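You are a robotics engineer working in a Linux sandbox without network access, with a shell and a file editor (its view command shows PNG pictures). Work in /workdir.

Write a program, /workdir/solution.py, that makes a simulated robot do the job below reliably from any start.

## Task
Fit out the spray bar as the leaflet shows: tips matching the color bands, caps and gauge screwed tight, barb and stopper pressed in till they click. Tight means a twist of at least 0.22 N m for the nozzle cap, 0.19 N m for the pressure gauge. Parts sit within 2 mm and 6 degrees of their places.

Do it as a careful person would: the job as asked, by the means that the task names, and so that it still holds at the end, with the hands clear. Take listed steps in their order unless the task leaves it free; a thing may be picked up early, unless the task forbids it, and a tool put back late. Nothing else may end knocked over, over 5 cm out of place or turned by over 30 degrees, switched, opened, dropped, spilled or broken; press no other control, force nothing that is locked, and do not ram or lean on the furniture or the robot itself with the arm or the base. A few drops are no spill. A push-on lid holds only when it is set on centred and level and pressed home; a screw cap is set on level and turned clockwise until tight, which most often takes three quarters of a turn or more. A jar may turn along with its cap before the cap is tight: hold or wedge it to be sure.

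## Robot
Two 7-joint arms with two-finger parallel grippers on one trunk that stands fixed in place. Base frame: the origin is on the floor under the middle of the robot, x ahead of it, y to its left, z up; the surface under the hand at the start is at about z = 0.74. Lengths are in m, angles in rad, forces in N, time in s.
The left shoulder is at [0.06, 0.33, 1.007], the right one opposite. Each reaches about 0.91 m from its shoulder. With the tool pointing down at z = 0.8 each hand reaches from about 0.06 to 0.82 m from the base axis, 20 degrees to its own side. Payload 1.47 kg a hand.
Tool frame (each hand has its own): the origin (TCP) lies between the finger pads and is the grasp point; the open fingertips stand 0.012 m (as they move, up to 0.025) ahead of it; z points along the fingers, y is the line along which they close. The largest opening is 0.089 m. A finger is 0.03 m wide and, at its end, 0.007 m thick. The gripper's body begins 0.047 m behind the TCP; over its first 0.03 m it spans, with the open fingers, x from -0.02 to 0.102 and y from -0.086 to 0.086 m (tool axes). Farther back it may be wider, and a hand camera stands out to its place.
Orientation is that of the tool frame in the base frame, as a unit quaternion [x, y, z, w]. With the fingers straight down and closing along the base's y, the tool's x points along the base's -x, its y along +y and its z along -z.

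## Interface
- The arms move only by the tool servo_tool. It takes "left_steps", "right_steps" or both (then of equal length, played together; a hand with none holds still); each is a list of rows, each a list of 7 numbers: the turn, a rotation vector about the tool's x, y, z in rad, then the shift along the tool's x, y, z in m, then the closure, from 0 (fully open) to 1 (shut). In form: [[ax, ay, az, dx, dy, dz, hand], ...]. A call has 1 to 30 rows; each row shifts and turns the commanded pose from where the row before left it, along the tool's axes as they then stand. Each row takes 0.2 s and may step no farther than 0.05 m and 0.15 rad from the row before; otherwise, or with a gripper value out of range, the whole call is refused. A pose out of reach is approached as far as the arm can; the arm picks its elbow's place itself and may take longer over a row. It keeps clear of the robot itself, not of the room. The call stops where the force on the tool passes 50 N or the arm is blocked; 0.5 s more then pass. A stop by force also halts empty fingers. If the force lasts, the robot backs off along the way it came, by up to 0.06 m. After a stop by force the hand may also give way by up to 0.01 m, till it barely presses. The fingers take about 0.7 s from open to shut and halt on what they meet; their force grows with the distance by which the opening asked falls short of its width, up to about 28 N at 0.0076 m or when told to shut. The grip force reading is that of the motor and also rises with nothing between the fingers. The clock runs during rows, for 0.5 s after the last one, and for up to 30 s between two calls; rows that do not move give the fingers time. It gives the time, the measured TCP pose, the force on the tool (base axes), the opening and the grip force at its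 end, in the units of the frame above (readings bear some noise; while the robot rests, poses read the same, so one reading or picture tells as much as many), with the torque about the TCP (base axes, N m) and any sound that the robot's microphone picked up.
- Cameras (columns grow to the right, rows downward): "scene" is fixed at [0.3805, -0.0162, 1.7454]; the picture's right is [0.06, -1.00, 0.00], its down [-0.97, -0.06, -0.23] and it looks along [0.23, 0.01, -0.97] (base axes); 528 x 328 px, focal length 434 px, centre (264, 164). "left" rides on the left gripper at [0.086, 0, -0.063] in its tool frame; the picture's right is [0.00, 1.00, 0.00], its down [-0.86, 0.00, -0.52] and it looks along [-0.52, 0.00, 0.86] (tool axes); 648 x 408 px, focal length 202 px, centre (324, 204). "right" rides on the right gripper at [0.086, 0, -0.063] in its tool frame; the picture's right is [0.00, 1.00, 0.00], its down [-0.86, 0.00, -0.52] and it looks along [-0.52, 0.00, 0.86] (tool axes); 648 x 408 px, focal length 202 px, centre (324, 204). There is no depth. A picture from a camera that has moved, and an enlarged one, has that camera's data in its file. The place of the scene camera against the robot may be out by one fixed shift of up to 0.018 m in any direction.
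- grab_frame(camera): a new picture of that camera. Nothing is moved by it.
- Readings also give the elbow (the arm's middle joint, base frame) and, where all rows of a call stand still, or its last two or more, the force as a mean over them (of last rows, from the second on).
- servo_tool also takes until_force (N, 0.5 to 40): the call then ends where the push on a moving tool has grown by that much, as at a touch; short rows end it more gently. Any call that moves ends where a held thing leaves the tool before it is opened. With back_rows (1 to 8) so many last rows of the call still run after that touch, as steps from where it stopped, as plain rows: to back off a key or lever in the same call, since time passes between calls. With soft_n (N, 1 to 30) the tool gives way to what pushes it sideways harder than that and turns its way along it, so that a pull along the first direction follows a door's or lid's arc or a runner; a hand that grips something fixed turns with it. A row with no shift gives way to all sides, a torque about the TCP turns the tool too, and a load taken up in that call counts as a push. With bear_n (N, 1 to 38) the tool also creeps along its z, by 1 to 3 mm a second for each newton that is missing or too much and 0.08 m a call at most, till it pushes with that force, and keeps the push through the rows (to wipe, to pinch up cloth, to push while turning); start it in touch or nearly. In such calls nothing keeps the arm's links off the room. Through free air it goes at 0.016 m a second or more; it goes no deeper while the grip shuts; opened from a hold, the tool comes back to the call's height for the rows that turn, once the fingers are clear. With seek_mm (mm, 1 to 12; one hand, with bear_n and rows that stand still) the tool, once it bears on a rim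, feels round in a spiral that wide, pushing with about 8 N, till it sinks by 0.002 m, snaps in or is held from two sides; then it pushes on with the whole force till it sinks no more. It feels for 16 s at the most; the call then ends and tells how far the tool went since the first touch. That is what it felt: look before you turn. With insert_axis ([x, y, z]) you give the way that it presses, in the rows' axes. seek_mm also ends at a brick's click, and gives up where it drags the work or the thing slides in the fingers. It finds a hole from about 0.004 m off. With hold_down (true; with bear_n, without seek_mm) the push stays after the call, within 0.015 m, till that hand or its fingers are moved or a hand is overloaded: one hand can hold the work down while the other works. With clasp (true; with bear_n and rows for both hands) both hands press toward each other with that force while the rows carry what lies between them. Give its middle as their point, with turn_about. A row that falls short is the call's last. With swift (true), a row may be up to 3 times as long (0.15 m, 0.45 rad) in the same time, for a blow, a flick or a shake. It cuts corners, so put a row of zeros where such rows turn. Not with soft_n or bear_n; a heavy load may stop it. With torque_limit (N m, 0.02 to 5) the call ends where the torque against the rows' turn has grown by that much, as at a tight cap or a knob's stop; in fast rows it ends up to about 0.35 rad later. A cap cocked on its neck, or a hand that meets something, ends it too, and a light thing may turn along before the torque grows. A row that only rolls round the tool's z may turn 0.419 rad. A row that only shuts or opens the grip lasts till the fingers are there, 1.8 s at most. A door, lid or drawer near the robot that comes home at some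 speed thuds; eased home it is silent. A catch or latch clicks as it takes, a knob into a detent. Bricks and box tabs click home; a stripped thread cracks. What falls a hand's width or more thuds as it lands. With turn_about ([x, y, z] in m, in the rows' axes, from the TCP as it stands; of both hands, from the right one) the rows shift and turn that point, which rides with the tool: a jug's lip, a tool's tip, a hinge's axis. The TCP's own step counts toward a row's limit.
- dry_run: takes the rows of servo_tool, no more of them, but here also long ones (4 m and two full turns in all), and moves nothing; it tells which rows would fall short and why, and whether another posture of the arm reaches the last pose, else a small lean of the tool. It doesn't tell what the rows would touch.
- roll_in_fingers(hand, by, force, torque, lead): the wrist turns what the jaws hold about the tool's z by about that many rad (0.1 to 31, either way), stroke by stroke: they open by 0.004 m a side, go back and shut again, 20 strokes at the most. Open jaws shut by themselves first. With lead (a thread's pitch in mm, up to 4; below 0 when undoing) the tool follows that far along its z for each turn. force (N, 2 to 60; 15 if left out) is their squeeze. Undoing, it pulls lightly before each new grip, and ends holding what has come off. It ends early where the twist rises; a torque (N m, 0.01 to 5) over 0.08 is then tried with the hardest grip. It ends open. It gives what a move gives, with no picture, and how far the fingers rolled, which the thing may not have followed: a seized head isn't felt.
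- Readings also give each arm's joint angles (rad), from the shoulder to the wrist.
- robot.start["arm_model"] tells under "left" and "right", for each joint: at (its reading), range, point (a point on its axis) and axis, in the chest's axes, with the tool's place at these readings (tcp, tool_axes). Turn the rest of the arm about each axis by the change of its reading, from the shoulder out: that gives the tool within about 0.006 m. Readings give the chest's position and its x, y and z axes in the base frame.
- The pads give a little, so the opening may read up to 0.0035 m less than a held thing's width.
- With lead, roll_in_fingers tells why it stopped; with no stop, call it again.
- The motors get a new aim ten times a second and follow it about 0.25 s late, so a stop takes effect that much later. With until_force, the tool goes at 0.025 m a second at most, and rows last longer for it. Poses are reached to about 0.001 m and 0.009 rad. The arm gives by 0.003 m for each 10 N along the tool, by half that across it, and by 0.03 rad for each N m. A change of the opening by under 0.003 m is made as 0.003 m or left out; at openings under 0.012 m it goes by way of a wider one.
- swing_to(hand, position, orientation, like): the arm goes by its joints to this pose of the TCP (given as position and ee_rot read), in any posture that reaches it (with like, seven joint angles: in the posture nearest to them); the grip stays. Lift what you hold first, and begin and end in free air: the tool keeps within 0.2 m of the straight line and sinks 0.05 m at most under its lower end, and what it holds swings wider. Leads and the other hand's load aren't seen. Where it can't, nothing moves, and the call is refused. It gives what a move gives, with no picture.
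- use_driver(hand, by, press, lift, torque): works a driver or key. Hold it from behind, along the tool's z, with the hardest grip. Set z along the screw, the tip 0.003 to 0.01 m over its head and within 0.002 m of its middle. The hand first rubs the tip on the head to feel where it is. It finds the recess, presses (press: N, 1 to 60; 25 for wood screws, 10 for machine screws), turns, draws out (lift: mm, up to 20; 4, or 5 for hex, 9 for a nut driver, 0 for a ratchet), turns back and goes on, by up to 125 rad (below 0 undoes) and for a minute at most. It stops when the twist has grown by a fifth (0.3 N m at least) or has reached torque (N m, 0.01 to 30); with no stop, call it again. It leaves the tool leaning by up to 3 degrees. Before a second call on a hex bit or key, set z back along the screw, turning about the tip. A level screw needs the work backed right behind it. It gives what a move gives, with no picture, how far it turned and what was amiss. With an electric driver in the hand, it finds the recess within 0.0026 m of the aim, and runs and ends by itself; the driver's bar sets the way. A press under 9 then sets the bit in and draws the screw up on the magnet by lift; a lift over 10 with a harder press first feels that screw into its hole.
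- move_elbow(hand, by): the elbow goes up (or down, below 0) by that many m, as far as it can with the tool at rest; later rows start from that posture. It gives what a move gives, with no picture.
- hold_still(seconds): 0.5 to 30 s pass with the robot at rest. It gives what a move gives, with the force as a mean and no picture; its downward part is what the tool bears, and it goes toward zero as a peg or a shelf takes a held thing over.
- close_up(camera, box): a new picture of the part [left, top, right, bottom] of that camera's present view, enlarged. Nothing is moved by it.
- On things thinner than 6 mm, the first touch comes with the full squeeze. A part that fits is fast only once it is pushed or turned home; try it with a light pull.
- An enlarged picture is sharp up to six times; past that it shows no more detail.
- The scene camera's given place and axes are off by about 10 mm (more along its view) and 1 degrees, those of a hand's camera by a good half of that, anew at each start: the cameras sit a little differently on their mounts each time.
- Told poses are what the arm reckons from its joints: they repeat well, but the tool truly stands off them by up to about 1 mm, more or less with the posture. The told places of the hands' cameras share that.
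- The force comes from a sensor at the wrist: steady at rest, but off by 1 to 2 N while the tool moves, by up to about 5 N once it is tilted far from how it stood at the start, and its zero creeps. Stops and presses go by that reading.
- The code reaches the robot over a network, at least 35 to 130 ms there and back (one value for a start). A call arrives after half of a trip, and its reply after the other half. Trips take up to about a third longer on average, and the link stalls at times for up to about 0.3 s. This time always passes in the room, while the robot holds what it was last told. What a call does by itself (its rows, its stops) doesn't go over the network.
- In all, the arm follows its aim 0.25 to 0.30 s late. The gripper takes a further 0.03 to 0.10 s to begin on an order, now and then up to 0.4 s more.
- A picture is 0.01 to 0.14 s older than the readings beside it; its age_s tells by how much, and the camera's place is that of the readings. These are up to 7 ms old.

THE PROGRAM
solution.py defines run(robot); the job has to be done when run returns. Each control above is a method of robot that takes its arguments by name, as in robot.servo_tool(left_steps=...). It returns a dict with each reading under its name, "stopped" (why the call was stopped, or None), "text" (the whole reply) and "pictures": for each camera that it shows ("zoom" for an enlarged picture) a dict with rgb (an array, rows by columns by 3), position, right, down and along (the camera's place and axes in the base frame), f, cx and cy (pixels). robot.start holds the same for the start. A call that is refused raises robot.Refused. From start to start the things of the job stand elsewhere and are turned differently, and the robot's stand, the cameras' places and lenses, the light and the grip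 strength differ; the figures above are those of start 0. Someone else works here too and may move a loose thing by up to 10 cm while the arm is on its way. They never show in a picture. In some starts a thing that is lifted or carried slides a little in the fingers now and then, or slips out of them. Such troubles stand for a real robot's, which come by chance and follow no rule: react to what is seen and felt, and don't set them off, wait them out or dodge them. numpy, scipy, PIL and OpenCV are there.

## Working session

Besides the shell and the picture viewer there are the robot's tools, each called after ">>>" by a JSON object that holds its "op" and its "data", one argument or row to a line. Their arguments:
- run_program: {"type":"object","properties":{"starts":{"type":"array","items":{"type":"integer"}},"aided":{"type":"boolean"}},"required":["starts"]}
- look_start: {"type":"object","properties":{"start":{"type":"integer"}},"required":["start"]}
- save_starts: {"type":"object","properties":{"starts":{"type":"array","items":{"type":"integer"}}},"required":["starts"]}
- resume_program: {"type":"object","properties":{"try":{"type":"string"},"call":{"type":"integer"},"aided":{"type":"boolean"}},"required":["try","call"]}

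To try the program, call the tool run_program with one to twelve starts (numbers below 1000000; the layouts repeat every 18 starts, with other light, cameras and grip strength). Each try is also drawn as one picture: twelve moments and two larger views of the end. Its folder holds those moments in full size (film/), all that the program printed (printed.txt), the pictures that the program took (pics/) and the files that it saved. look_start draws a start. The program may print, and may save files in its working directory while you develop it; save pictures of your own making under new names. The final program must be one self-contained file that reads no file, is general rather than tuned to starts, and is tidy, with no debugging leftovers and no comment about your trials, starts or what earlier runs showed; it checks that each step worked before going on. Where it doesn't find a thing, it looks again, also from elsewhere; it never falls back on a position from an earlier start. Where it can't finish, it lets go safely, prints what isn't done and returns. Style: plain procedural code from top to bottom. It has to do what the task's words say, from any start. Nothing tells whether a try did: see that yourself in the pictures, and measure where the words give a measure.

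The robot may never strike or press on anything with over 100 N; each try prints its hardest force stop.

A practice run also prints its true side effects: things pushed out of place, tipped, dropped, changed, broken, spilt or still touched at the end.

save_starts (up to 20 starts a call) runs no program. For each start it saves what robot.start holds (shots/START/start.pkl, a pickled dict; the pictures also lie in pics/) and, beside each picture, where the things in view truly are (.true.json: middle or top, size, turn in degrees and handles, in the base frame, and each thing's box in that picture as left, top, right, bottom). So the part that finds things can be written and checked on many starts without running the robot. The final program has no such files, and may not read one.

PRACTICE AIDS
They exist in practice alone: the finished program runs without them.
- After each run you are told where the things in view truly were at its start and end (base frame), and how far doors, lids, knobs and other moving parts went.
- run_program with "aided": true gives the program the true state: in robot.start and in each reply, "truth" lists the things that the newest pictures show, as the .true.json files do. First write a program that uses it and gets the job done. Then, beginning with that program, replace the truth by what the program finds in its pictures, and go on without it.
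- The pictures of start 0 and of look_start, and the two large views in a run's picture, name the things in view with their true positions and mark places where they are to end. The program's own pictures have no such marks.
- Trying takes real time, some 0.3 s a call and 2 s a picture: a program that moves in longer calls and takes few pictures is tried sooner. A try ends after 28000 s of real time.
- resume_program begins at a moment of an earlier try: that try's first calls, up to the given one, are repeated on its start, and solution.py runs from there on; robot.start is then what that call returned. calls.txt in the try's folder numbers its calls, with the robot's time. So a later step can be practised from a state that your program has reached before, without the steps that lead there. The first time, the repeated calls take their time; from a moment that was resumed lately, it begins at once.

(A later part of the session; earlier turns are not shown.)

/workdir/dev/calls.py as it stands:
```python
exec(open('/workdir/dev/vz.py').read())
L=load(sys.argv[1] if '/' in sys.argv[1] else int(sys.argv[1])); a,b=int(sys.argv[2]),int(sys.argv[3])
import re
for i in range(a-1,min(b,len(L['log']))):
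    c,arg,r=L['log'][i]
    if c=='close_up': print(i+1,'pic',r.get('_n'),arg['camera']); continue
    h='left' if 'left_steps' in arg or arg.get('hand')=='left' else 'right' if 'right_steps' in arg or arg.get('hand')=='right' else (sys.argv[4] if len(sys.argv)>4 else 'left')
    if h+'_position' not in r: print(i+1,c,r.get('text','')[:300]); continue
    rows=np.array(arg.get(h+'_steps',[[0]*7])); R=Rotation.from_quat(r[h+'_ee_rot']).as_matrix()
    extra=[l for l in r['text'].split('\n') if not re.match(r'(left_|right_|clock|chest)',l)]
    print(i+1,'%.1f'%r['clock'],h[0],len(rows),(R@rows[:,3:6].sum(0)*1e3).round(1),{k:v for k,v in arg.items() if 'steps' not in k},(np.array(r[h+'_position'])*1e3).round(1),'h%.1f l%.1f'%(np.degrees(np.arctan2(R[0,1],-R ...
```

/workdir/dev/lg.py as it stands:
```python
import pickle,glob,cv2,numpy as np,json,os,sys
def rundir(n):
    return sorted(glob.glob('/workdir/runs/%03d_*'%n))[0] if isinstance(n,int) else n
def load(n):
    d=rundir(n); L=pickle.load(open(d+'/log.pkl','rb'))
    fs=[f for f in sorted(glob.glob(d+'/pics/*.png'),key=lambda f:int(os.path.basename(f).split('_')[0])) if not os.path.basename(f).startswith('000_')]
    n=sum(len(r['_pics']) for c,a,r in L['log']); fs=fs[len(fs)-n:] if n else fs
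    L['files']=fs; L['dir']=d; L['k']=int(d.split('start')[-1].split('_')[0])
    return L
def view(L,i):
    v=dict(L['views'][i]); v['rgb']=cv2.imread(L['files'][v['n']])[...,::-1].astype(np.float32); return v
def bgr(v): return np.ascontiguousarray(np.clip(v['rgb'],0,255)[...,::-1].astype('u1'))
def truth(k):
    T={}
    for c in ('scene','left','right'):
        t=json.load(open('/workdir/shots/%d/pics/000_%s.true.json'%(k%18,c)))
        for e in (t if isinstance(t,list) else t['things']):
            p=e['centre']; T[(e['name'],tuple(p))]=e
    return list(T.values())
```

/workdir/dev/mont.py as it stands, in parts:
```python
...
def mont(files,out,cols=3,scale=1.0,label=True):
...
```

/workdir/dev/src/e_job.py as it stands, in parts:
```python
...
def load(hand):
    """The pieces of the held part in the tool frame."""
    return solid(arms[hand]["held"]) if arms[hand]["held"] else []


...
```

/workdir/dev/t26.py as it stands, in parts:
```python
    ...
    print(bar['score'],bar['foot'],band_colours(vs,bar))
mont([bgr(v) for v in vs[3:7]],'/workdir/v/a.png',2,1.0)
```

>>> {"op": "run_program", "data": {
  "starts": [36,37,38,39,40,41,42,44,46,48,49,51]
}}

```text
start 36: the program ran to its end; ended at 1341 s after 816 calls; force stops 0; side effects: none; picture: runs/023_start36/film.png
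truly, at the start (base frame, m): tip strainer middle [0.646, 0.282, 0.753], turned 162.0 degrees; tip gasket middle [0.59, 0.32, 0.757], turned -90.0 degrees; green spray tip middle [0.619, 0.116, 0.75], turned -31.0 degrees; tip strainer middle [0.475, 0.124, 0.753], turned 178.0 degrees; tip gasket middle [0.59, 0.27, 0.757], turned -90.0 degrees; yellow spray tip middle [0.655, -0.155, 0.75], turned -9.0 degrees; tip strainer middle [0.589, -0.012, 0.753], turned 110.0 degrees; tip gasket middle [0.59, 0.22, 0.757], turned -90.0 degrees; blue spray tip middle [0.609, -0.277, 0.75], turned -86.0 degrees; tip strainer middle [0.393, 0.159, 0.753], turned 21.0 degrees; tip gasket middle [0.59, 0.17, 0.757], turned -90.0 degrees; red spray tip middle [0.551, 0.058, 0.75], turned 166.0 degrees; nozzle cap middle [0.575, -0.066, 0.749], turned -137.0 degrees; nozzle cap middle [0.66, 0.033, 0.749], turned -124.0 degrees; nozzle cap middle [0.74, -0.181, 0.749], turned -105.0 degrees; nozzle cap middle [0.414, -0.31, 0.749], turned 156.0 degrees
truly, at the end (base frame, m): tip strainer middle [0.7, 0.09, 0.8], turned 141.0 degrees; tip gasket middle [0.7, 0.09, 0.815], turned -70.0 degrees; green spray tip middle [0.7, 0.09, 0.827], turned -59.0 degrees; tip strainer middle [0.7, -0.06, 0.8], turned 147.0 degrees; tip gasket middle [0.701, 0.015, 0.815], turned -111.0 degrees; yellow spray tip middle [0.7, 0.015, 0.827], turned 17.0 degrees; tip strainer middle [0.7, -0.135, 0.799], turned 98.0 degrees; tip gasket middle [0.7, -0.06, 0.815], turned -121.0 degrees; blue spray tip middle [0.7, -0.06, 0.827], turned -117.0 degrees; tip strainer middle [0.7, 0.015, 0.8], turned 10.0 degrees; tip gasket middle [0.7, -0.135, 0.815], turned -112.0 degrees; red spray tip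 middle [0.7, -0.135, 0.827], turned 143.0 degrees; nozzle cap middle [0.7, 0.015, 0.816], turned -138.0 degrees; nozzle cap middle [0.7, 0.09, 0.816], turned -96.0 degrees; nozzle cap middle [0.7, -0.06, 0.816], turned -77.0 degrees; nozzle cap middle [0.7, -0.135, 0.816], turned 175.0 degrees
1334 811 the right arm stopped on its way: stopped in row 9 (right hand): the arm 
Stopped: the right arm stopped on its way: stopped in row 4 (right hand): the arm was blocked (upper arm on something outside); the commanded pose is now the measured one

start 37: the program ran to its end; ended at 1319 s after 762 calls; force stops 0; side effects: none; picture: runs/023_start37/film.png
truly, at the start (base frame, m): tip strainer middle [0.46, 0.206, 0.753], turned -135.0 degrees; tip gasket middle [0.59, 0.27, 0.757], turned -90.0 degrees; green spray tip middle [0.668, -0.299, 0.75], turned 133.0 degrees; tip strainer middle [0.455, 0.393, 0.753], turned -94.0 degrees; tip gasket middle [0.59, 0.22, 0.757], turned -90.0 degrees; yellow spray tip middle [0.596, -0.002, 0.75], turned -78.0 degrees; tip strainer middle [0.443, 0.025, 0.753], turned -95.0 degrees; tip gasket middle [0.587, 0.145, 0.748], turned -94.0 degrees; blue spray tip middle [0.485, 0.022, 0.75], turned 100.0 degrees; tip strainer middle [0.603, -0.179, 0.753], turned 138.0 degrees; tip gasket middle [0.59, 0.12, 0.757], turned -90.0 degrees; red spray tip middle [0.627, -0.284, 0.75], turned -70.0 degrees; nozzle cap middle [0.735, -0.22, 0.749], turned -162.0 degrees; nozzle cap middle [0.67, 0.281, 0.749], turned 33.0 degrees; nozzle cap middle [0.38, -0.194, 0.749], turned -102.0 degrees; nozzle cap middle [0.47, -0.055, 0.749], turned -165.0 degrees
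truly, at the end (base frame, m): tip strainer middle [0.7, -0.035, 0.8], turned 179.0 degrees; tip gasket middle [0.699, 0.04, 0.815], turned -113.0 degrees; green spray tip middle [0.7, 0.04, 0.827], turned 122.0 degrees; tip strainer middle [0.7, 0.04, 0.8], turned -119.0 degrees; tip gasket middle [0.7, -0.035, 0.815], turned -121.0 degrees; yellow spray tip middle [0.7, -0.035, 0.827], turned -90.0 degrees; tip strainer middle [0.7, -0.11, 0.799], turned -60.0 degrees; tip gasket middle [0.7, -0.11, 0.815], turned -159.0 degrees; blue spray tip middle [0.7, -0.11, 0.827], turned 129.0 degrees; tip strainer middle [0.7, -0.185, 0.799], turned 176.0 degrees; tip gasket middle [0.7, -0.184, 0.815], turned -122.0 degrees; red spray tip middle [0.7, -0.185, 0.827], turned -30.0 degrees; nozzle cap middle [0.7, -0.185, 0.816], turned 24.0 degrees; nozzle cap middle [0.7, 0.04, 0.816], turned 13.0 degrees; nozzle cap middle [0.7, -0.11, 0.816], turned -76.0 degrees; nozzle cap middle [0.7, -0.035, 0.816], turned -116.0 degrees

start 38: the program ran to its end; ended at 1389 s after 776 calls; force stops 0; side effects: none; picture: runs/023_start38/film.png
truly, at the start (base frame, m): tip strainer middle [0.428, -0.003, 0.753], turned -140.0 degrees; tip gasket middle [0.64, 0.22, 0.757], turned -90.0 degrees; green spray tip middle [0.595, -0.093, 0.75], turned 56.0 degrees; tip strainer middle [0.603, 0.133, 0.753], turned -91.0 degrees; tip gasket middle [0.64, 0.17, 0.757], turned -90.0 degrees; yellow spray tip middle [0.609, 0.343, 0.75], turned 11.0 degrees; tip strainer middle [0.498, 0.175, 0.753], turned -131.0 degrees; tip gasket middle [0.64, 0.12, 0.757], turned -90.0 degrees; blue spray tip middle [0.607, -0.015, 0.75], turned -178.0 degrees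; tip strainer middle [0.769, 0.184, 0.753], turned 23.0 degrees; tip gasket middle [0.64, 0.07, 0.757], turned -90.0 degrees; red spray tip middle [0.646, -0.075, 0.75], turned 79.0 degrees; nozzle cap middle [0.519, -0.2, 0.749], turned -18.0 degrees; nozzle cap middle [0.689, -0.276, 0.749], turned -79.0 degrees; nozzle cap middle [0.617, -0.227, 0.749], turned -43.0 degrees; nozzle cap middle [0.48, -0.388, 0.749], turned 149.0 degrees
truly, at the end (base frame, m): tip strainer middle [0.75, -0.235, 0.8], turned 120.0 degrees; tip gasket middle [0.75, -0.01, 0.815], turned -113.0 degrees; green spray tip middle [0.75, -0.01, 0.827], turned 83.0 degrees; tip strainer middle [0.75, -0.16, 0.8], turned -123.0 degrees; tip gasket middle [0.751, -0.085, 0.815], turned -118.0 degrees; yellow spray tip middle [0.75, -0.085, 0.827], turned -19.0 degrees; tip strainer middle [0.75, -0.085, 0.8], turned -166.0 degrees; tip gasket middle [0.75, -0.16, 0.815], turned -120.0 degrees; blue spray tip middle [0.75, -0.16, 0.827], turned 161.0 degrees; tip strainer middle [0.75, -0.01, 0.8], turned -66.0 degrees; tip gasket middle [0.75, -0.235, 0.815], turned -111.0 degrees; red spray tip middle [0.75, -0.235, 0.827], turned 68.0 degrees; nozzle cap middle [0.75, -0.01, 0.816], turned 11.0 degrees; nozzle cap middle [0.75, -0.16, 0.816], turned -68.0 degrees; nozzle cap middle [0.75, -0.085, 0.816], turned -3.0 degrees; nozzle cap middle [0.75, -0.235, 0.816], turned 57.0 degrees

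start 39: the program ran to its end; ended at 1387 s after 779 calls; force stops 0; side effects: none; picture: runs/023_start39/film.png
truly, at the start (base frame, m): tip strainer middle [0.44, 0.059, 0.753], turned 179.0 degrees; tip gasket middle [0.59, 0.12, 0.757], turned -90.0 degrees; green spray tip middle [0.635, -0.416, 0.75], turned -43.0 degrees; tip strainer middle [0.58, -0.141, 0.753], turned 83.0 degrees; tip gasket middle [0.595, 0.087, 0.748], turned -89.0 degrees; yellow spray tip middle [0.37, -0.054, 0.75], turned 148.0 degrees; tip strainer middle [0.649, -0.216, 0.753], turned 147.0 degrees; tip gasket middle [0.59, 0.02, 0.757], turned -90.0 degrees; blue spray tip middle [0.662, -0.124, 0.75], turned 64.0 degrees; tip strainer middle [0.437, -0.361, 0.753], turned -60.0 degrees; tip gasket middle [0.591, -0.043, 0.753], turned -102.0 degrees; red spray tip middle [0.449, -0.178, 0.75], turned 133.0 degrees; nozzle cap middle [0.732, 0.137, 0.749], turned 24.0 degrees; nozzle cap middle [0.657, -0.363, 0.749], turned -63.0 degrees; nozzle cap middle [0.678, -0.519, 0.749], turned -93.0 degrees; nozzle cap middle [0.519, -0.175, 0.749], turned -166.0 degrees
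truly, at the end (base frame, m): tip strainer middle [0.7, -0.11, 0.799], turned 97.0 degrees; tip gasket middle [0.699, -0.11, 0.815], turned -108.0 degrees; green spray tip middle [0.7, -0.11, 0.827], turned -14.0 degrees; tip strainer middle [0.7, -0.185, 0.8], turned 112.0 degrees; tip gasket middle [0.701, -0.185, 0.815], turned -150.0 degrees; yellow spray tip middle [0.7, -0.185, 0.827], turned -137.0 degrees; tip strainer middle [0.7, -0.26, 0.8], turned 149.0 degrees; tip gasket middle [0.7, -0.26, 0.815], turned -110.0 degrees; blue spray tip middle [0.7, -0.26, 0.827], turned 62.0 degrees; tip strainer middle [0.7, -0.335, 0.8], turned 177.0 degrees; red spray tip middle [0.7, -0.335, 0.827], turned -137.0 degrees; nozzle cap middle [0.7, -0.11, 0.816], turned 12.0 degrees; nozzle cap middle [0.7, -0.26, 0.816], turned -54.0 degrees; nozzle cap middle [0.7, -0.335, 0.816], turned -74.0 degrees; nozzle cap middle [0.7, -0.185, 0.816], turned -96.0 degrees; hose barb middle [0.7, 0.035, 0.817], turned 135.0 degrees

start 40: the program ran to its end; ended at 1321 s after 798 calls; force stops 0; side effects: none; picture: runs/023_start40/film.png
truly, at the start (base frame, m): tip strainer middle [0.728, 0.3, 0.753], turned 90.0 degrees; tip gasket middle [0.64, 0.27, 0.757], turned -90.0 degrees; green spray tip middle [0.699, 0.12, 0.75], turned 131.0 degrees; tip strainer middle [0.696, -0.008, 0.753], turned 94.0 degrees; tip gasket middle [0.64, 0.22, 0.757], turned -90.0 degrees; yellow spray tip middle [0.696, 0.226, 0.75], turned -102.0 degrees; tip strainer middle [0.423, 0.302, 0.753], turned 77.0 degrees; tip gasket middle [0.64, 0.17, 0.757], turned -90.0 degrees; blue spray tip middle [0.658, -0.095, 0.75], turned -37.0 degrees; tip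 strainer middle [0.575, 0.044, 0.753], turned 90.0 degrees; tip gasket middle [0.64, 0.12, 0.757], turned -90.0 degrees; red spray tip middle [0.677, 0.059, 0.75], turned 92.0 degrees; nozzle cap middle [0.429, 0.053, 0.749], turned -101.0 degrees; nozzle cap middle [0.516, 0.005, 0.749], turned 83.0 degrees; nozzle cap middle [0.49, -0.313, 0.749], turned -86.0 degrees; nozzle cap middle [0.605, -0.082, 0.749], turned 45.0 degrees
truly, at the end (base frame, m): tip strainer middle [0.75, -0.035, 0.8], turned 65.0 degrees; tip gasket middle [0.75, 0.039, 0.815], turned -97.0 degrees; green spray tip middle [0.75, 0.04, 0.827], turned 147.0 degrees; tip strainer middle [0.75, -0.185, 0.8], turned 71.0 degrees; tip gasket middle [0.75, -0.035, 0.815], turned -111.0 degrees; yellow spray tip middle [0.75, -0.035, 0.827], turned -125.0 degrees; tip strainer middle [0.75, 0.04, 0.8], turned 52.0 degrees; tip gasket middle [0.75, -0.11, 0.815], turned -97.0 degrees; blue spray tip middle [0.75, -0.11, 0.827], turned -27.0 degrees; tip strainer middle [0.75, -0.11, 0.799], turned 80.0 degrees; tip gasket middle [0.75, -0.185, 0.815], turned -121.0 degrees; red spray tip middle [0.75, -0.185, 0.827], turned 71.0 degrees; nozzle cap middle [0.75, 0.04, 0.816], turned -62.0 degrees; nozzle cap middle [0.75, -0.035, 0.816], turned 33.0 degrees; nozzle cap middle [0.75, -0.185, 0.816], turned 22.0 degrees; nozzle cap middle [0.75, -0.11, 0.816], turned 41.0 degrees

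start 41: the program ran to its end; ended at 913 s after 468 calls; force stops 0; side effects: none; picture: runs/023_start41/film.png
truly, at the start (base frame, m): tip strainer middle [0.668, 0.366, 0.753], turned 147.0 degrees; tip gasket middle [0.59, 0.27, 0.757], turned -90.0 degrees; green spray tip middle [0.582, -0.401, 0.75], turned -69.0 degrees; tip strainer middle [0.728, 0.152, 0.753], turned 110.0 degrees; tip gasket middle [0.596, 0.235, 0.748], turned -94.0 degrees; yellow spray tip middle [0.415, 0.085, 0.75], turned 106.0 degrees; tip strainer middle [0.441, 0.013, 0.753], turned -180.0 degrees; tip gasket middle [0.587, 0.153, 0.748], turned -91.0 degrees; blue spray tip middle [0.628, 0.048, 0.75], turned 49.0 degrees; tip strainer middle [0.49, -0.215, 0.753], turned 66.0 degrees; tip gasket middle [0.59, 0.12, 0.757], turned -90.0 degrees; red spray tip middle [0.557, -0.076, 0.75], turned -49.0 degrees; nozzle cap middle [0.574, -0.023, 0.749], turned -113.0 degrees; nozzle cap middle [0.704, -0.312, 0.749], turned -140.0 degrees; nozzle cap middle [0.497, -0.111, 0.749], turned 109.0 degrees; nozzle cap middle [0.502, -0.05, 0.749], turned 109.0 degrees
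truly, at the end (base frame, m): tip strainer middle [0.7, 0.04, 0.8], turned 125.0 degrees; tip gasket middle [0.59, 0.27, 0.757], turned -90.0 degrees; green spray tip middle [0.582, -0.401, 0.75], turned -69.0 degrees; tip strainer middle [0.818, 0.108, 0.748], turned 72.0 degrees; tip gasket middle [0.596, 0.235, 0.748], turned -94.0 degrees; yellow spray tip middle [0.415, 0.085, 0.75], turned 106.0 degrees; tip strainer middle [0.7, -0.035, 0.8], turned 115.0 degrees; tip gasket middle [0.587, 0.153, 0.748], turned -91.0 degrees; blue spray tip middle [0.628, 0.048, 0.75], turned 49.0 degrees; tip strainer middle [0.7, -0.11, 0.8], turned 92.0 degrees; tip gasket middle [0.59, 0.12, 0.757], turned -90.0 degrees; red spray tip middle [0.557, -0.076, 0.75], turned -49.0 degrees; nozzle cap middle [0.574, -0.023, 0.749], turned -113.0 degrees; nozzle cap middle [0.704, -0.312, 0.749], turned -140.0 degrees; nozzle cap middle [0.497, -0.111, 0.749], turned 109.0 degrees; nozzle cap middle [0.502, -0.05, 0.749], turned 109.0 degrees
 222 122 the jaws did not shut on the strainer [0.7, 0.2, 0.8]
 345 186 no strainer was found [0.7, 0.2, 1.0]
 473 250 no strainer was found [0.7, 0.2, 1.0]
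 602 314 no strainer was found [0.7, 0.2, 1.0]
 739 383 no strainer was found [0.4, -0.1, 1.0]
 874 449 no strainer was found [0.4, -0.1, 1.0]
Stopped: the strainer could not be fitted

start 42: the program ran to its end; ended at 1759 s after 984 calls; force stops 0; side effects: none; picture: runs/023_start42/film.png
truly, at the start (base frame, m): tip strainer middle [0.523, 0.065, 0.753], turned 131.0 degrees; tip gasket middle [0.589, 0.333, 0.753], turned -102.0 degrees; green spray tip middle [0.631, -0.056, 0.75], turned -106.0 degrees; tip strainer middle [0.554, 0.308, 0.753], turned -178.0 degrees; tip gasket middle [0.595, 0.285, 0.748], turned -95.0 degrees; yellow spray tip middle [0.612, -0.127, 0.75], turned 89.0 degrees; tip strainer middle [0.523, 0.112, 0.753], turned 152.0 degrees; tip gasket middle [0.591, 0.237, 0.748], turned -78.0 degrees; blue spray tip middle [0.444, 0.042, 0.75], turned 9.0 degrees; tip strainer middle [0.416, 0.283, 0.753], turned 115.0 degrees; tip gasket middle [0.59, 0.17, 0.757], turned -90.0 degrees; red spray tip middle [0.568, 0.06, 0.75], turned 177.0 degrees; nozzle cap middle [0.75, 0.246, 0.749], turned 131.0 degrees; nozzle cap middle [0.446, 0.204, 0.749], turned -132.0 degrees; nozzle cap middle [0.553, -0.011, 0.749], turned 100.0 degrees; nozzle cap middle [0.456, -0.379, 0.749], turned -47.0 degrees
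truly, at the end (base frame, m): tip strainer middle [0.7, -0.135, 0.8], turned 111.0 degrees; tip gasket middle [0.7, 0.09, 0.815], turned 144.0 degrees; green spray tip middle [0.7, 0.09, 0.827], turned -99.0 degrees; tip strainer middle [0.7, 0.09, 0.8], turned 161.0 degrees; tip gasket middle [0.7, 0.015, 0.815], turned 142.0 degrees; yellow spray tip middle [0.7, 0.015, 0.827], turned 92.0 degrees; tip strainer middle [0.7, -0.06, 0.8], turned 130.0 degrees; tip gasket middle [0.7, -0.135, 0.815], turned 160.0 degrees; blue spray tip middle [0.7, -0.06, 0.827], turned 97.0 degrees; tip strainer middle [0.7, 0.015, 0.799], turned 84.0 degrees; tip gasket middle [0.7, -0.06, 0.815], turned -152.0 degrees; red spray tip middle [0.7, -0.135, 0.827], turned 166.0 degrees; nozzle cap middle [0.7, 0.09, 0.816], turned 113.0 degrees; nozzle cap middle [0.7, 0.015, 0.816], turned -156.0 degrees; nozzle cap middle [0.7, -0.06, 0.816], turned 94.0 degrees; nozzle cap middle [0.7, -0.135, 0.816], turned -27.0 degrees
1050 617 no gauge was found [0.7, 0.2, 1.0]
1186 688 no gauge was found [0.7, 0.2, 1.0]
1317 755 no gauge was found [0.7, 0.2, 1.0]
1448 822 no gauge was found [0.7, 0.2, 1.0]
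1577 889 no gauge was found [0.7, 0.2, 1.0]
1708 958 no gauge was found [0.7, 0.2, 1.0]
Stopped: the gauge could not be fitted

start 44: the program ran to its end; ended at 1418 s after 815 calls; force stops 0; side effects: none; picture: runs/023_start44/film.png
truly, at the start (base frame, m): tip strainer middle [0.47, 0.239, 0.753], turned 96.0 degrees; tip gasket middle [0.64, 0.27, 0.757], turned -90.0 degrees; green spray tip middle [0.472, 0.113, 0.75], turned 144.0 degrees; tip strainer middle [0.665, -0.031, 0.753], turned -53.0 degrees; tip gasket middle [0.64, 0.22, 0.757], turned -90.0 degrees; yellow spray tip middle [0.512, 0.059, 0.75], turned -19.0 degrees; tip strainer middle [0.797, -0.01, 0.753], turned 180.0 degrees; tip gasket middle [0.64, 0.17, 0.757], turned -90.0 degrees; blue spray tip middle [0.621, -0.093, 0.75], turned 109.0 degrees; tip strainer middle [0.705, -0.128, 0.753], turned -31.0 degrees; tip gasket middle [0.64, 0.12, 0.757], turned -90.0 degrees; red spray tip middle [0.385, 0.096, 0.75], turned 26.0 degrees; nozzle cap middle [0.689, 0.04, 0.749], turned -127.0 degrees; nozzle cap middle [0.716, -0.019, 0.749], turned 95.0 degrees; nozzle cap middle [0.644, -0.265, 0.749], turned -51.0 degrees; nozzle cap middle [0.627, 0.028, 0.749], turned -59.0 degrees
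truly, at the end (base frame, m): tip strainer middle [0.75, 0.04, 0.799], turned 76.0 degrees; green spray tip middle [0.75, 0.04, 0.827], turned 121.0 degrees; tip strainer middle [0.75, -0.035, 0.8], turned -55.0 degrees; yellow spray tip middle [0.75, -0.035, 0.827], turned -43.0 degrees; tip strainer middle [0.75, -0.185, 0.8], turned -176.0 degrees; blue spray tip middle [0.75, -0.11, 0.827], turned 109.0 degrees; tip strainer middle [0.75, -0.11, 0.799], turned -11.0 degrees; tip gasket middle [0.75, -0.185, 0.815], turned -122.0 degrees; red spray tip middle [0.75, -0.185, 0.827], turned -79.0 degrees; nozzle cap middle [0.75, -0.11, 0.816], turned -141.0 degrees; nozzle cap middle [0.75, -0.185, 0.816], turned 103.0 degrees; nozzle cap middle [0.75, -0.035, 0.816], turned -42.0 degrees; nozzle cap middle [0.75, 0.04, 0.816], turned -61.0 degrees; hose barb middle [0.75, 0.185, 0.817], turned 158.0 degrees; flush stopper middle [0.75, -0.25, 0.804], turned -137.0 degrees; pressure gauge middle [0.75, 0.115, 0.812], turned 140.0 degrees

start 46: the program ran to its end; ended at 723 s after 391 calls; force stops 0; side effects: none; picture: runs/023_start46/film.png
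truly, at the start (base frame, m): tip strainer middle [0.551, 0.333, 0.753], turned 106.0 degrees; tip gasket middle [0.598, 0.255, 0.748], turned -88.0 degrees; green spray tip middle [0.771, -0.232, 0.75], turned -117.0 degrees; tip strainer middle [0.609, 0.003, 0.753], turned 103.0 degrees; tip gasket middle [0.59, 0.22, 0.757], turned -90.0 degrees; yellow spray tip middle [0.454, 0.009, 0.75], turned -177.0 degrees; tip strainer middle [0.654, 0.266, 0.753], turned 97.0 degrees; tip gasket middle [0.59, 0.17, 0.757], turned -90.0 degrees; blue spray tip middle [0.483, 0.05, 0.75], turned -93.0 degrees; tip strainer middle [0.367, 0.176, 0.753], turned -9.0 degrees; tip gasket middle [0.59, 0.12, 0.757], turned -90.0 degrees; red spray tip middle [0.601, -0.345, 0.75], turned 144.0 degrees; nozzle cap middle [0.653, -0.096, 0.749], turned 166.0 degrees; nozzle cap middle [0.429, -0.312, 0.749], turned -1.0 degrees; nozzle cap middle [0.392, -0.215, 0.749], turned -109.0 degrees; nozzle cap middle [0.604, -0.203, 0.749], turned -68.0 degrees
truly, at the end (base frame, m): tip strainer middle [0.7, 0.04, 0.8], turned 89.0 degrees; tip gasket middle [0.667, -0.176, 0.742], turned 25.0 degrees; green spray tip middle [0.771, -0.232, 0.75], turned -117.0 degrees; tip strainer middle [0.7, -0.185, 0.8], turned 88.0 degrees; tip gasket middle [0.7, 0.04, 0.815], turned -114.0 degrees; yellow spray tip middle [0.454, 0.009, 0.75], turned -177.0 degrees; tip strainer middle [0.7, -0.035, 0.8], turned 81.0 degrees; tip gasket middle [0.7, -0.035, 0.816], turned -113.0 degrees; blue spray tip middle [0.483, 0.05, 0.75], turned -93.0 degrees; tip strainer middle [0.7, -0.11, 0.8], turned -52.0 degrees; tip gasket middle [0.7, -0.11, 0.815], turned -111.0 degrees; red spray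 tip middle [0.601, -0.345, 0.75], turned 144.0 degrees; nozzle cap middle [0.653, -0.096, 0.749], turned 166.0 degrees; nozzle cap middle [0.429, -0.312, 0.749], turned -1.0 degrees; nozzle cap middle [0.392, -0.215, 0.749], turned -109.0 degrees; nozzle cap middle [0.604, -0.203, 0.749], turned -68.0 degrees
 423 258 the gasket does not sit in its port [0.7, -0.2, 0.9]
 464 282 no way was found to take the gasket [0.6, -0.2, 0.9]
 517 304 no way was found to take the gasket [0.6, -0.2, 0.9]
 568 326 no way was found to take the gasket [0.6, -0.2, 0.9]
 618 348 no way was found to take the gasket [0.6, -0.2, 0.9]
 674 372 no way was found to take the gasket [0.6, -0.2, 0.9]
Stopped: the gasket could not be fitted

start 48: the program ran to its end; ended at 1191 s after 578 calls; force stops 0; side effects: none; picture: runs/023_start48/film.png
truly, at the start (base frame, m): tip strainer middle [0.768, 0.416, 0.753], turned -150.0 degrees; tip gasket middle [0.69, 0.32, 0.757], turned -89.0 degrees; green spray tip middle [0.606, 0.069, 0.75], turned -104.0 degrees; tip strainer middle [0.763, 0.288, 0.753], turned -106.0 degrees; tip gasket middle [0.69, 0.27, 0.757], turned -90.0 degrees; yellow spray tip middle [0.779, 0.062, 0.75], turned 36.0 degrees; tip strainer middle [0.672, 0.06, 0.753], turned -120.0 degrees; tip gasket middle [0.69, 0.22, 0.757], turned -90.0 degrees; blue spray tip middle [0.445, -0.189, 0.75], turned 155.0 degrees; tip strainer middle [0.737, 0.369, 0.753], turned -34.0 degrees; tip gasket middle [0.69, 0.17, 0.757], turned -90.0 degrees; red spray tip middle [0.618, -0.067, 0.75], turned 141.0 degrees; nozzle cap middle [0.713, -0.219, 0.749], turned -31.0 degrees; nozzle cap middle [0.446, 0.164, 0.749], turned 85.0 degrees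; nozzle cap middle [0.49, -0.069, 0.749], turned -76.0 degrees; nozzle cap middle [0.702, -0.049, 0.749], turned 153.0 degrees
truly, at the end (base frame, m): tip strainer middle [0.8, 0.09, 0.8], turned 176.0 degrees; tip gasket middle [0.69, 0.32, 0.757], turned -89.0 degrees; green spray tip middle [0.606, 0.069, 0.75], turned -104.0 degrees; tip strainer middle [0.8, 0.015, 0.8], turned -121.0 degrees; tip gasket middle [0.69, 0.27, 0.757], turned -90.0 degrees; yellow spray tip middle [0.779, 0.062, 0.75], turned 36.0 degrees; tip strainer middle [0.8, -0.06, 0.8], turned -133.0 degrees; tip gasket middle [0.69, 0.22, 0.757], turned -90.0 degrees; blue spray tip middle [0.445, -0.189, 0.75], turned 155.0 degrees; tip strainer middle [0.736, 0.42, 0.748], turned -6.0 degrees; tip gasket middle [0.69, 0.17, 0.757], turned -90.0 degrees; red spray tip middle [0.618, -0.067, 0.75], turned 141.0 degrees; nozzle cap middle [0.713, -0.219, 0.749], turned -31.0 degrees; nozzle cap middle [0.446, 0.164, 0.749], turned 85.0 degrees; nozzle cap middle [0.49, -0.069, 0.749], turned -76.0 degrees; nozzle cap middle [0.702, -0.049, 0.749], turned 153.0 degrees
 116 64 the strainer is not where it was seen [0.7, 0.4, 0.8]
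 353 192 no strainer was found [0.4, -0.1, 1.0]
 515 267 no strainer was found [0.7, 0.2, 1.0]
 676 341 no strainer was found [0.7, 0.2, 1.0]
 840 417 no strainer was found [0.7, 0.2, 1.0]
 988 486 no strainer was found [0.4, -0.1, 1.0]
1149 559 no strainer was found [0.7, 0.2, 1.0]
Stopped: the strainer could not be fitted

start 49: the program ran to its end; ended at 1572 s after 909 calls; force stops 2, the hardest at 70 N; side effects: none; picture: runs/023_start49/film.png
truly, at the start (base frame, m): tip strainer middle [0.51, 0.1, 0.753], turned 54.0 degrees; tip gasket middle [0.689, 0.207, 0.753], turned -86.0 degrees; green spray tip middle [0.524, -0.115, 0.75], turned -122.0 degrees; tip strainer middle [0.63, 0.02, 0.753], turned -141.0 degrees; tip gasket middle [0.69, 0.17, 0.757], turned -90.0 degrees; yellow spray tip middle [0.74, 0.128, 0.75], turned 48.0 degrees; tip strainer middle [0.729, -0.075, 0.753], turned 151.0 degrees; tip gasket middle [0.69, 0.12, 0.757], turned -90.0 degrees; blue spray tip middle [0.562, 0.016, 0.75], turned 85.0 degrees; tip strainer middle [0.556, 0.096, 0.753], turned 13.0 degrees; tip gasket middle [0.69, 0.07, 0.757], turned -90.0 degrees; red spray tip middle [0.419, 0.165, 0.75], turned -114.0 degrees; nozzle cap middle [0.698, -0.012, 0.749], turned -77.0 degrees; nozzle cap middle [0.549, -0.317, 0.749], turned 45.0 degrees; nozzle cap middle [0.639, -0.194, 0.749], turned 168.0 degrees; nozzle cap middle [0.505, -0.199, 0.749], turned 149.0 degrees
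truly, at the end (base frame, m): tip strainer middle [0.8, -0.01, 0.8], turned 29.0 degrees; tip gasket middle [0.8, -0.235, 0.815], turned 57.0 degrees; green spray tip middle [0.8, -0.01, 0.827], turned -103.0 degrees; tip strainer middle [0.8, -0.16, 0.8], turned -160.0 degrees; tip gasket middle [0.8, -0.01, 0.815], turned -111.0 degrees; yellow spray tip middle [0.8, -0.085, 0.827], turned 35.0 degrees; tip gasket middle [0.8, -0.085, 0.815], turned -114.0 degrees; blue spray tip middle [0.8, -0.16, 0.827], turned 64.0 degrees; tip strainer middle [0.8, -0.085, 0.8], turned -12.0 degrees; tip gasket middle [0.8, -0.16, 0.815], turned -100.0 degrees; red spray tip middle [0.8, -0.235, 0.827], turned -155.0 degrees; nozzle cap middle [0.8, -0.01, 0.816], turned -88.0 degrees; nozzle cap middle [0.8, -0.235, 0.816], turned -33.0 degrees; nozzle cap middle [0.8, -0.085, 0.816], turned 179.0 degrees; nozzle cap middle [0.8, -0.16, 0.816], turned -132.0 degrees; hose barb middle [0.65, -0.086, 0.752], turned 51.0 degrees
 392 244 the right arm stopped on its way: stopped in row 27 (right hand): the hel
1078 652 the right arm stopped on its way: stopped in row 4 (right hand): the forc
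1138 685 the gauge is not where it was seen [0.7, 0.1, 0.8]
1184 710 the gauge is not where it was seen [0.7, 0.1, 0.8]
1280 761 the jaws did not shut on the gauge [0.7, 0.1, 0.8]
1404 826 no gauge was found [0.7, 0.2, 1.0]
1532 890 no gauge was found [0.7, 0.2, 1.0]
Stopped: the gauge could not be fitted

start 51: the program ran to its end; ended at 1630 s after 939 calls; force stops 1, the hardest at 50 N; side effects: none; picture: runs/023_start51/film.png
truly, at the start (base frame, m): tip strainer middle [0.715, 0.205, 0.753], turned -153.0 degrees; tip gasket middle [0.59, 0.12, 0.757], turned -90.0 degrees; green spray tip middle [0.35, -0.053, 0.75], turned 31.0 degrees; tip strainer middle [0.607, -0.201, 0.753], turned 31.0 degrees; tip gasket middle [0.588, 0.053, 0.748], turned -91.0 degrees; yellow spray tip middle [0.513, -0.301, 0.75], turned -15.0 degrees; tip strainer middle [0.463, -0.17, 0.753], turned -76.0 degrees; tip gasket middle [0.59, 0.02, 0.757], turned -90.0 degrees; blue spray tip middle [0.668, -0.396, 0.75], turned 165.0 degrees; tip strainer middle [0.549, -0.074, 0.753], turned -33.0 degrees; tip gasket middle [0.59, -0.03, 0.757], turned -90.0 degrees; red spray tip middle [0.452, -0.025, 0.75], turned 79.0 degrees; nozzle cap middle [0.408, 0.188, 0.749], turned 31.0 degrees; nozzle cap middle [0.618, -0.26, 0.749], turned 56.0 degrees; nozzle cap middle [0.407, -0.347, 0.749], turned 48.0 degrees; nozzle cap middle [0.604, -0.091, 0.749], turned -167.0 degrees
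truly, at the end (base frame, m): tip strainer middle [0.7, -0.11, 0.8], turned -171.0 degrees; tip gasket middle [0.701, -0.11, 0.815], turned -112.0 degrees; green spray tip middle [0.7, -0.11, 0.827], turned -111.0 degrees; tip strainer middle [0.7, -0.335, 0.799], turned -13.0 degrees; tip gasket middle [0.7, -0.335, 0.815], turned 52.0 degrees; yellow spray tip middle [0.7, -0.185, 0.827], turned 84.0 degrees; tip strainer middle [0.7, -0.26, 0.8], turned 9.0 degrees; tip gasket middle [0.7, -0.185, 0.815], turned -111.0 degrees; blue spray tip middle [0.7, -0.26, 0.827], turned 160.0 degrees; tip strainer middle [0.7, -0.185, 0.799], turned -28.0 degrees; tip gasket middle [0.699, -0.26, 0.815], turned -113.0 degrees; red spray tip middle [0.7, -0.335, 0.827], turned -32.0 degrees; nozzle cap middle [0.7, -0.11, 0.816], turned -9.0 degrees; nozzle cap middle [0.7, -0.26, 0.816], turned 95.0 degrees; nozzle cap middle [0.7, -0.335, 0.816], turned -106.0 degrees; nozzle cap middle [0.7, -0.185, 0.816], turned -180.0 degrees
 407 245 the right arm stopped on its way: stopped in row 6 (right hand): the held
 967 580 the right arm stopped on its way: stopped in row 7 (right hand): the held
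1456 840 the left arm does not reach its pose [0.5, -0.1, 0.9]
1532 886 the right arm stopped on its way: stopped in row 19 (right hand): the hel
```

```bash
cd /workdir; cat > dev/tr.sh <<'E'
#!/bin/bash
# tr.sh RUNDIR before after [nth]: notes around the nth TROUBLE
n=$(grep -n TROUBLE /workdir/runs/$1/notes.txt | sed -n "${4:-1}p" | cut -d: -f1); sed -n "$((n-$2>0?n-$2:1)),$((n+$3))p" /workdir/runs/$1/notes.txt | cut -c1-${W:-190}
E
chmod +x dev/tr.sh; for a in "023_start36 14 3" "023_start41 16 3" "023_start46 10 3" "023_start48 4 14"; do echo == $a; dev/tr.sh $a; done
```

```text
== 023_start36 14 3
1270 777 PLAN barb [449.5, -70.0] 97  right 3.91 [34.5, -37.0, 20.0, 60.0] 29.43 -22.0 1.0
1274 780 hover barb [0.6, 0.3, 0.0] 0.87
1280 782 down False [0.5, -0.1, 0.2] [-0.7, -0.2, 0.0]
1282 784 shut 17.1 28.0 [-0.7, -0.2, 0.3]
1290 788 held barb [0.4, 0.0] 0.88 slid [0.4, 0.0, 0.0] 0.06 0.9 17.1
1290 789 port inlet [-0.1, -1.7] 0.93
1296 793 feed [0.0, 0.0] True 2.13 26.73 [0.3, -0.1] [-0.9, 0.1, 0.5]
1298 794 bear 10.0 {} 2.0 [0.0, 0.4, -9.7] [-2.8, -1.7, 9.0] 17.1  
1300 795 bear 2.0 {'soft_n': 3.0} 1.8 [0.2, 0.0, -9.4] [-0.7, 1.0, 3.0] 17.1  
1300 795 sought 11.5 17.33 [0.7, 0.1]
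1314 801 sits barb [-0.5, 0.7, 1.7] 0.88
1324 807 bear 25.0 {'soft_n': 3.0} 3.0 [0.4, 0.0, -1.5] [-4.9, 0.9, 25.3] 0.0 snap 
1326 808 bear 2.0 {'soft_n': 3.0} 2.1 [-2.6, 0.8, -1.4] [-0.3, -1.4, 2.9] 0.0  
1326 808 tamp 3.22 1.72 [-2.6, 0.8] [20.0, 30.0] snap
1334 811 TROUBLE the right arm stopped on its way: stopped in row 9 (right hand): the arm was blocked (upper arm on something outside); the commanded pose is now the measured one [0.3, -0.4,
== 023_start41 16 3
 138 78 feed [0.0, 0.0] False 20.0 1.15 [-0.4, -0.1] [0.5, 0.1, -0.1]
 144 83 sits strainer [-0.1, 0.2, 0.2] 0.87
 152 87 close [('strainer', 0.72)]
 152 87 PLAN strainer [489.4, -214.8] 0  left 0.15 [-50.0, 30.0, -30.0, 30.0] 21.5 0.0 1.0
 159 90 hover strainer [0.5, -0.2, 0.0] 0.94
 164 92 down False [0.3, 0.1, 0.5] [-0.4, 0.7, 0.3]
 165 94 shut 18.9 27.5 [0.2, 1.1, 1.9]
 172 98 held strainer [0.1, 0.0] 0.76 slid [-0.6, -0.1, -1.2] 0.64 0.74 18.9
 172 99 port nozzle [0.0, 0.3] 0.91
 182 104 feed [0.0, 0.0] False 21.7 0.65 [-0.1, -0.4] [-0.1, 0.0, 0.2]
 188 109 sits strainer [-0.3, 0.1, 1.1] 0.97
 196 113 close [('strainer', 0.63)]
 196 113 PLAN strainer [727.1, 151.2] 0 relay left 2.7 [0.0, 5.0, -40.0, 5.0] 21.5 12.0 1.0
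 212 116 hover strainer [0.8, 0.7, 0.0] 0.93
 219 119 down False [-0.2, 0.4, 0.4] [0.2, 0.1, 0.1]
 222 122 shut 0.0 19.8 [0.1, 0.2, -0.1]
 222 122 TROUBLE the jaws did not shut on the strainer [0.7, 0.2, 0.8]
 320 171 swing [0.5, 0.0, -0.5, 1.9, 0.0, 1.1, 0.1]
 345 186 TROUBLE no strainer was found [0.7, 0.2, 1.0]
 401 215 swing [0.4, 0.0, -0.3, 1.9, 0.0, 1.1, 0.1]
== 023_start46 10 3
 389 237 down True [0.0, -0.4, -0.4] [-0.4, -0.8, 0.4]
 390 238 shut 18.3 15.9 [-1.0, -1.0, 2.0]
 399 242 held gasket [0.1, 0.1] 0.68 slid [0.5, 0.0, 2.2] 6.64 0.69 18.3
 399 243 port nozzle [-1.1, 1.5] 0.62
 404 249 feed [0.0, 0.0] False -7.62 7.93 [-18.0, 21.8] [0.0, -0.9, -0.2]
 406 250 bear 8.0 {} 2.0 [-18.3, 21.8, -11.3] [-0.2, -0.8, 0.1] 18.3  
 408 251 bear 2.0 {'soft_n': 3.0} 1.6 [-18.2, 21.9, -11.5] [-0.4, -0.4, 2.7] 18.3  
 408 251 sought 15.77 -15.47 [-18.0, 21.7]
 416 255 swing [0.2, 0.0, -0.1, 1.9, 0.0, 1.1, 0.1]
 423 258 sits gasket [0.5, -1.1, -1.6] 0.0
 423 258 TROUBLE the gasket does not sit in its port [0.7, -0.2, 0.9]
 428 263 sits gasket [1.2, -0.8, -1.3] 0.0
 464 282 close [('gasket', 0.69)]
 464 282 TROUBLE no way was found to take the gasket [0.6, -0.2, 0.9]
== 023_start48 4 14
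 101 56 sought 17.2 4.24 [0.8, -0.3]
 106 61 sits strainer [-0.5, 0.0, 0.5] 0.99
 106 61 PLAN strainer [736.5, 369.1] 0  left 0.28 [0.0, 35.0, -20.0, 35.0] 21.5 -2.0 1.0
 116 64 hover strainer [0.0, 0.0, 0.0] 0.0
 116 64 TROUBLE the strainer is not where it was seen [0.7, 0.4, 0.8]
 158 86 close [('strainer', 0.88)]
 158 86 PLAN strainer [763.3, 287.6] 0  left 0.28 [0.0, 35.0, -20.0, 35.0] 21.5 -2.0 1.0
 162 89 hover strainer [0.0, -0.3, 0.0] 0.96
 168 92 down False [-0.4, 0.5, 0.0] [-1.0, 1.2, -0.5]
 169 94 shut 18.4 27.4 [-0.8, 1.4, -0.4]
 176 98 held strainer [0.5, 0.0] 0.73 slid [-0.2, -0.1, -1.1] 0.56 0.7 18.4
 176 99 port nozzle [0.5, 0.0] 0.88
 186 103 feed [0.0, 0.0] False 19.5 1.76 [-0.3, -0.3] [-0.2, 1.1, 0.0]
 191 108 sits strainer [0.1, 0.0, 0.4] 0.99
 204 113 close [('strainer', 0.85)]
 204 113 PLAN strainer [670.4, 57.8] 0  right 0.12 [30.0, 30.0, 20.0, 30.0] 21.5 0.0 1.0
 209 116 hover strainer [1.1, 1.5, 0.0] 0.97
 213 118 down False [-0.3, -0.6, -0.7] [-0.9, 0.9, 0.9]
 215 120 shut 18.4 28.2 [-1.0, 0.9, 1.2]
```

```bash
cd /workdir && python3 dev/calls.py runs/023_start36 809 816 right | cut -c1-260; echo; python3 dev/calls.py runs/023_start41 114 123 left| cut -c1-200; echo;  python3 dev/calls.py runs/023_start46 238 251 right | cut -c1-200; grep -n "PLAN gasket" runs/023_start46/notes.txt | tail -1; python3 - <<'E'
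exec(open('/workdir/dev/vz.py').read())
ims=[]
for d,calls in (('023_start41',(111,113,116)),('023_start46',(235,242,243)),('023_start48',(64,))):
    L=load('runs/'+d)
    for i,v in enumerate(L['views']):
        if v['call'] in calls or (d=='023_start41' and 123<v['call']<131) or (d=='023_start48' and 64<v['call']<73):
            im=bgr(view(L,i)); cv2.putText(im,'%s %d %s'%(d[-2:],v['call'],v['stack'][1]),(4,22),0,0.7,(0,255,255),2); ims.append(im)
mont(ims,'/workdir/v/a.png',4,0.5)
E
```

```text
809 1327.4 l 3 [ 0.1 -0.  15. ] {} [697.9 235.9 888.1] h19.8 l29.8 F [-1.6, -0.2, 0.2] Tz -0.03 w0.0 22.8 left joints allow a turn about the tool's z of: [4.189, -3.142]
810 1331.5 l 16 [-252.3  273.4  140. ] {} [ 418.8  499.9 1000.3] h20.0 l10.0 F [-1.9, -0.7, 0.1] Tz -0.02 w0.0 22.8 left joints allow a turn about the tool's z of: [3.84, -3.142]
811 1333.8 r 13 [-183.2  234.7 -100.4] {} [ 328.2 -360.7  951.1] h8.9 l15.4 F [-0.7, -0.5, 0.5] Tz 0.0 w23.2 0.1 right joints allow a turn about the tool's z of: [4.363, -3.84] the right forearm leant on something, up to 26 N stops so far: 1 stopped in row 9 (
812 1334.6 r 1 [0. 0. 0.] {} [ 328.3 -361.6  951. ] h9.0 l15.4 F [-0.6, -0.5, 0.5] Tz -0.01 w29.1 0.0 right joints allow a turn about the tool's z of: [4.363, -3.84] the right upper arm leant on something, up to 8 N stops so far: 1
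813 1336.2 r 5 [-0.  -0.1 30. ] {} [ 328.4 -361.2  981.2] h9.0 l15.5 F [-0.7, -0.5, 0.3] Tz -0.01 w29.1 0.1 right joints allow a turn about the tool's z of: [4.538, -3.84] the right upper arm leant on something, up to 17 N stops so far: 1
814 1337.4 r 5 [-67.9   3.4 -53.3] {} [ 317.4 -358.3  971.1] h6.9 l14.9 F [-0.6, -0.5, 0.5] Tz -0.01 w29.1 0.1 right joints allow a turn about the tool's z of: [4.538, -4.014] the right upper arm leant on something, up to 42 N hardest press of base, trunk or a
815 1338.4 l 2 [ 1.2  0.1 -0.3] {} [ 420.2  499.9 1000.4] h20.0 l9.9 F [-1.6, -0.8, 0.2] Tz -0.02 w0.0 22.7 left joints allow a turn about the tool's z of: [3.84, -3.142] hardest press of base, trunk or arm so far: 41 N stops so far: 2
816 1340.6 r 8 [  60.6 -163.3   23.8] {} [ 420.3 -501.2 1000.8] h-20.4 l10.1 F [-0.4, -0.7, 0.4] Tz 0.0 w29.1 0.1 right joints allow a turn about the tool's z of: [2.967, -3.84] hardest press of base, trunk or arm so far: 41 N stops so far: 2

114 211.6 l 7 [-17.5 -17.5 -77.7] {} [649.4 151.4 830.7] h0.0 l4.9 F [0.0, 0.1, -0.2] Tz 0.0 w24.3 0.0 left joints allow a turn about the tool's z of: [3.84, -3.316]
115 212.5 l 1 [-0.1 -0.1  0.1] {'until_force': 6.0} [648.9 151.4 830.7] h0.0 l4.9 F [0.0, -0.1, 0.1] Tz 0.0 w24.3 0.0 left joints allow a turn about the tool's z of: [3.84, -3.316]
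116 pic 33 left
117 215.5 l 11 [90.7  0.7 -0.3] {} [739.2 152.5 829.7] h0.0 l4.8 F [-0.2, 0.0, -0.2] Tz 0.0 w24.3 0.2 left joints allow a turn about the tool's z of: [3.665, -2.967]
118 216.3 l 1 [ 0.6 -0.5  0.9] {} [740.3 152.  831.1] h0.0 l4.8 F [0.1, -0.1, 0.1] Tz 0.01 w24.3 0.1 left joints allow a turn about the tool's z of: [3.665, -2.967]
119 219.3 l 12 [ -0.1  -0.1 -43.6] {'until_force': 4.0} [739.7 152.3 787.8] h-0.5 l5.3 F [0.2, 0.1, 0.1] Tz 0.01 w24.3 0.0 left joints allow a turn about the tool's z of: [3.665, -2.967]
120 220.1 l 1 [ 0.2 -0.4 -0.4] {} [739.5 151.3 787.6] h-0.0 l5.3 F [0.4, 0.4, 0.3] Tz 0.01 w24.3 0.1 left joints allow a turn about the tool's z of: [3.665, -2.967]
121 221.0 l 1 [ 0.2  0.3 -0.1] {} [739.7 152.4 787.8] h-0.0 l5.3 F [0.1, 0.5, 0.1] Tz 0.0 w24.3 0.0 left joints allow a turn about the tool's z of: [3.665, -2.967]
122 222.0 l 1 [0. 0. 0.] {} [739.7 152.4 787.8] h-0.0 l5.3 F [0.1, 0.2, -0.1] Tz 0.01 w0.0 19.8 left joints allow a turn about the tool's z of: [3.665, -2.967]
123 223.1 l 1 [0. 0. 0.] {} [739.7 152.4 787.8] h-0.0 l5.3 F [0.1, 0.1, -0.2] Tz 0.01 w6.0 0.1 left joints allow a turn about the tool's z of: [3.665, -2.967]

238 390.1 l 1 [0. 0. 0.] {} [595.9 258.2 775.1] h-60.2 l40.3 F [-1.0, -1.0, 2.0] Tz 0.04 w18.3 15.9 left joints allow a turn about the tool's z of: [2.618, -5.236]
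239 391.9 l 6 [-0.1 -0.  20. ] {} [595.4 258.6 794.9] h-60.2 l40.2 F [-0.4, -1.1, 0.2] Tz 0.07 w18.3 15.8 left joints allow a turn about the tool's z of: [2.618, -5.061]
240 397.9 l 26 [ 145.  -394.7   61.8] {} [ 667.9 -158.3  857. ] h-40.1 l40.1 F [-0.6, -0.7, -0.2] Tz 0.06 w18.3 15.7 left joints allow a turn about the tool's z of: [3.665, -2.443]
241 398.7 l 1 [-0.5  0.4  0.1] {'until_force': 6.0} [ 666.4 -157.7  857.3] h-40.2 l40.1 F [-0.2, -0.7, -0.1] Tz 0.05 w18.3 15.8 left joints allow a turn about the tool's z of: [3.665, -2.443]
242 pic 52 left
243 pic 53 left
244 400.1 l 5 [ 28.4 -23.3  -0.1] {} [ 672.4 -162.1  857.1] h-40.1 l40.1 F [-0.2, -1.0, -0.2] Tz 0.07 w18.3 16.0 left hand out of reach, approached as far as the arm can: row 2 (row 2: joint 1 at its 
245 400.9 l 1 [ 14.2 -11.4  -0.1] {} [ 674.  -161.2  857.3] h-39.7 l40.0 F [-0.2, -1.0, -0.1] Tz 0.08 w18.3 16.2 left hand out of reach, approached as far as the arm can: row 1 (row 1: joint 1 at its 
246 401.7 l 1 [ 9.6 -8.8 -0.1] {} [ 674.8 -160.9  857.2] h-39.9 l40.1 F [-0.4, -1.1, 0.0] Tz 0.09 w18.3 16.0 left hand out of reach, approached as far as the arm can: row 1 (row 1: joint 1 at its end 
247 402.5 l 1 [ 9.3 -8.9 -0.1] {} [ 674.6 -160.9  857.1] h-39.9 l40.1 F [-0.4, -0.8, 0.0] Tz 0.07 w18.3 15.7 left hand out of reach, approached as far as the arm can: row 1 (row 1: joint 1 at its end 
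248 403.4 l 1 [ 9.4 -8.9  0. ] {} [ 675.8 -160.3  858.1] h-39.7 l40.1 F [-0.4, -0.7, -0.1] Tz 0.05 w18.3 15.8 left hand out of reach, approached as far as the arm can: row 1 (row 1: joint 1 at its end
249 404.4 l 11 [  8.9  -9.2 -12.7] {'until_force': 4.0} [ 677.8 -159.2  856.7] h-39.7 l40.6 F [0.0, -0.9, -0.2] Tz 0.06 w18.3 15.8 left hand out of reach, approached as far as the arm can: row 2 (row 
250 406.4 l 7 [0. 0. 0.] {'bear_n': 8.0, 'insert_axis': [-0.6510833079035703, -0.0025813293846330687, 0.759001885971275]} [ 677.6 -159.4  833.5] h-39.7 l40.6 F [-0.2, -0.8, 0.1] Tz 0.06 w18.3 15.1 lef
251 408.0 l 5 [0. 0. 0.] {'bear_n': 2.0, 'insert_axis': [-0.6510833079035703, -0.0025813293846330687, 0.759001885971275], 'soft_n': 3.0} [ 677.7 -159.3  833.3] h-39.7 l40.8 F [-0.4, -0.4, 2.7] Tz 0.06
71: 364 230 PLAN gasket [597.6, 254.5] 0  left 5.43 [-60.0, 40.0, -40.0, 40.0] 0.5 -4.0 0.46
```

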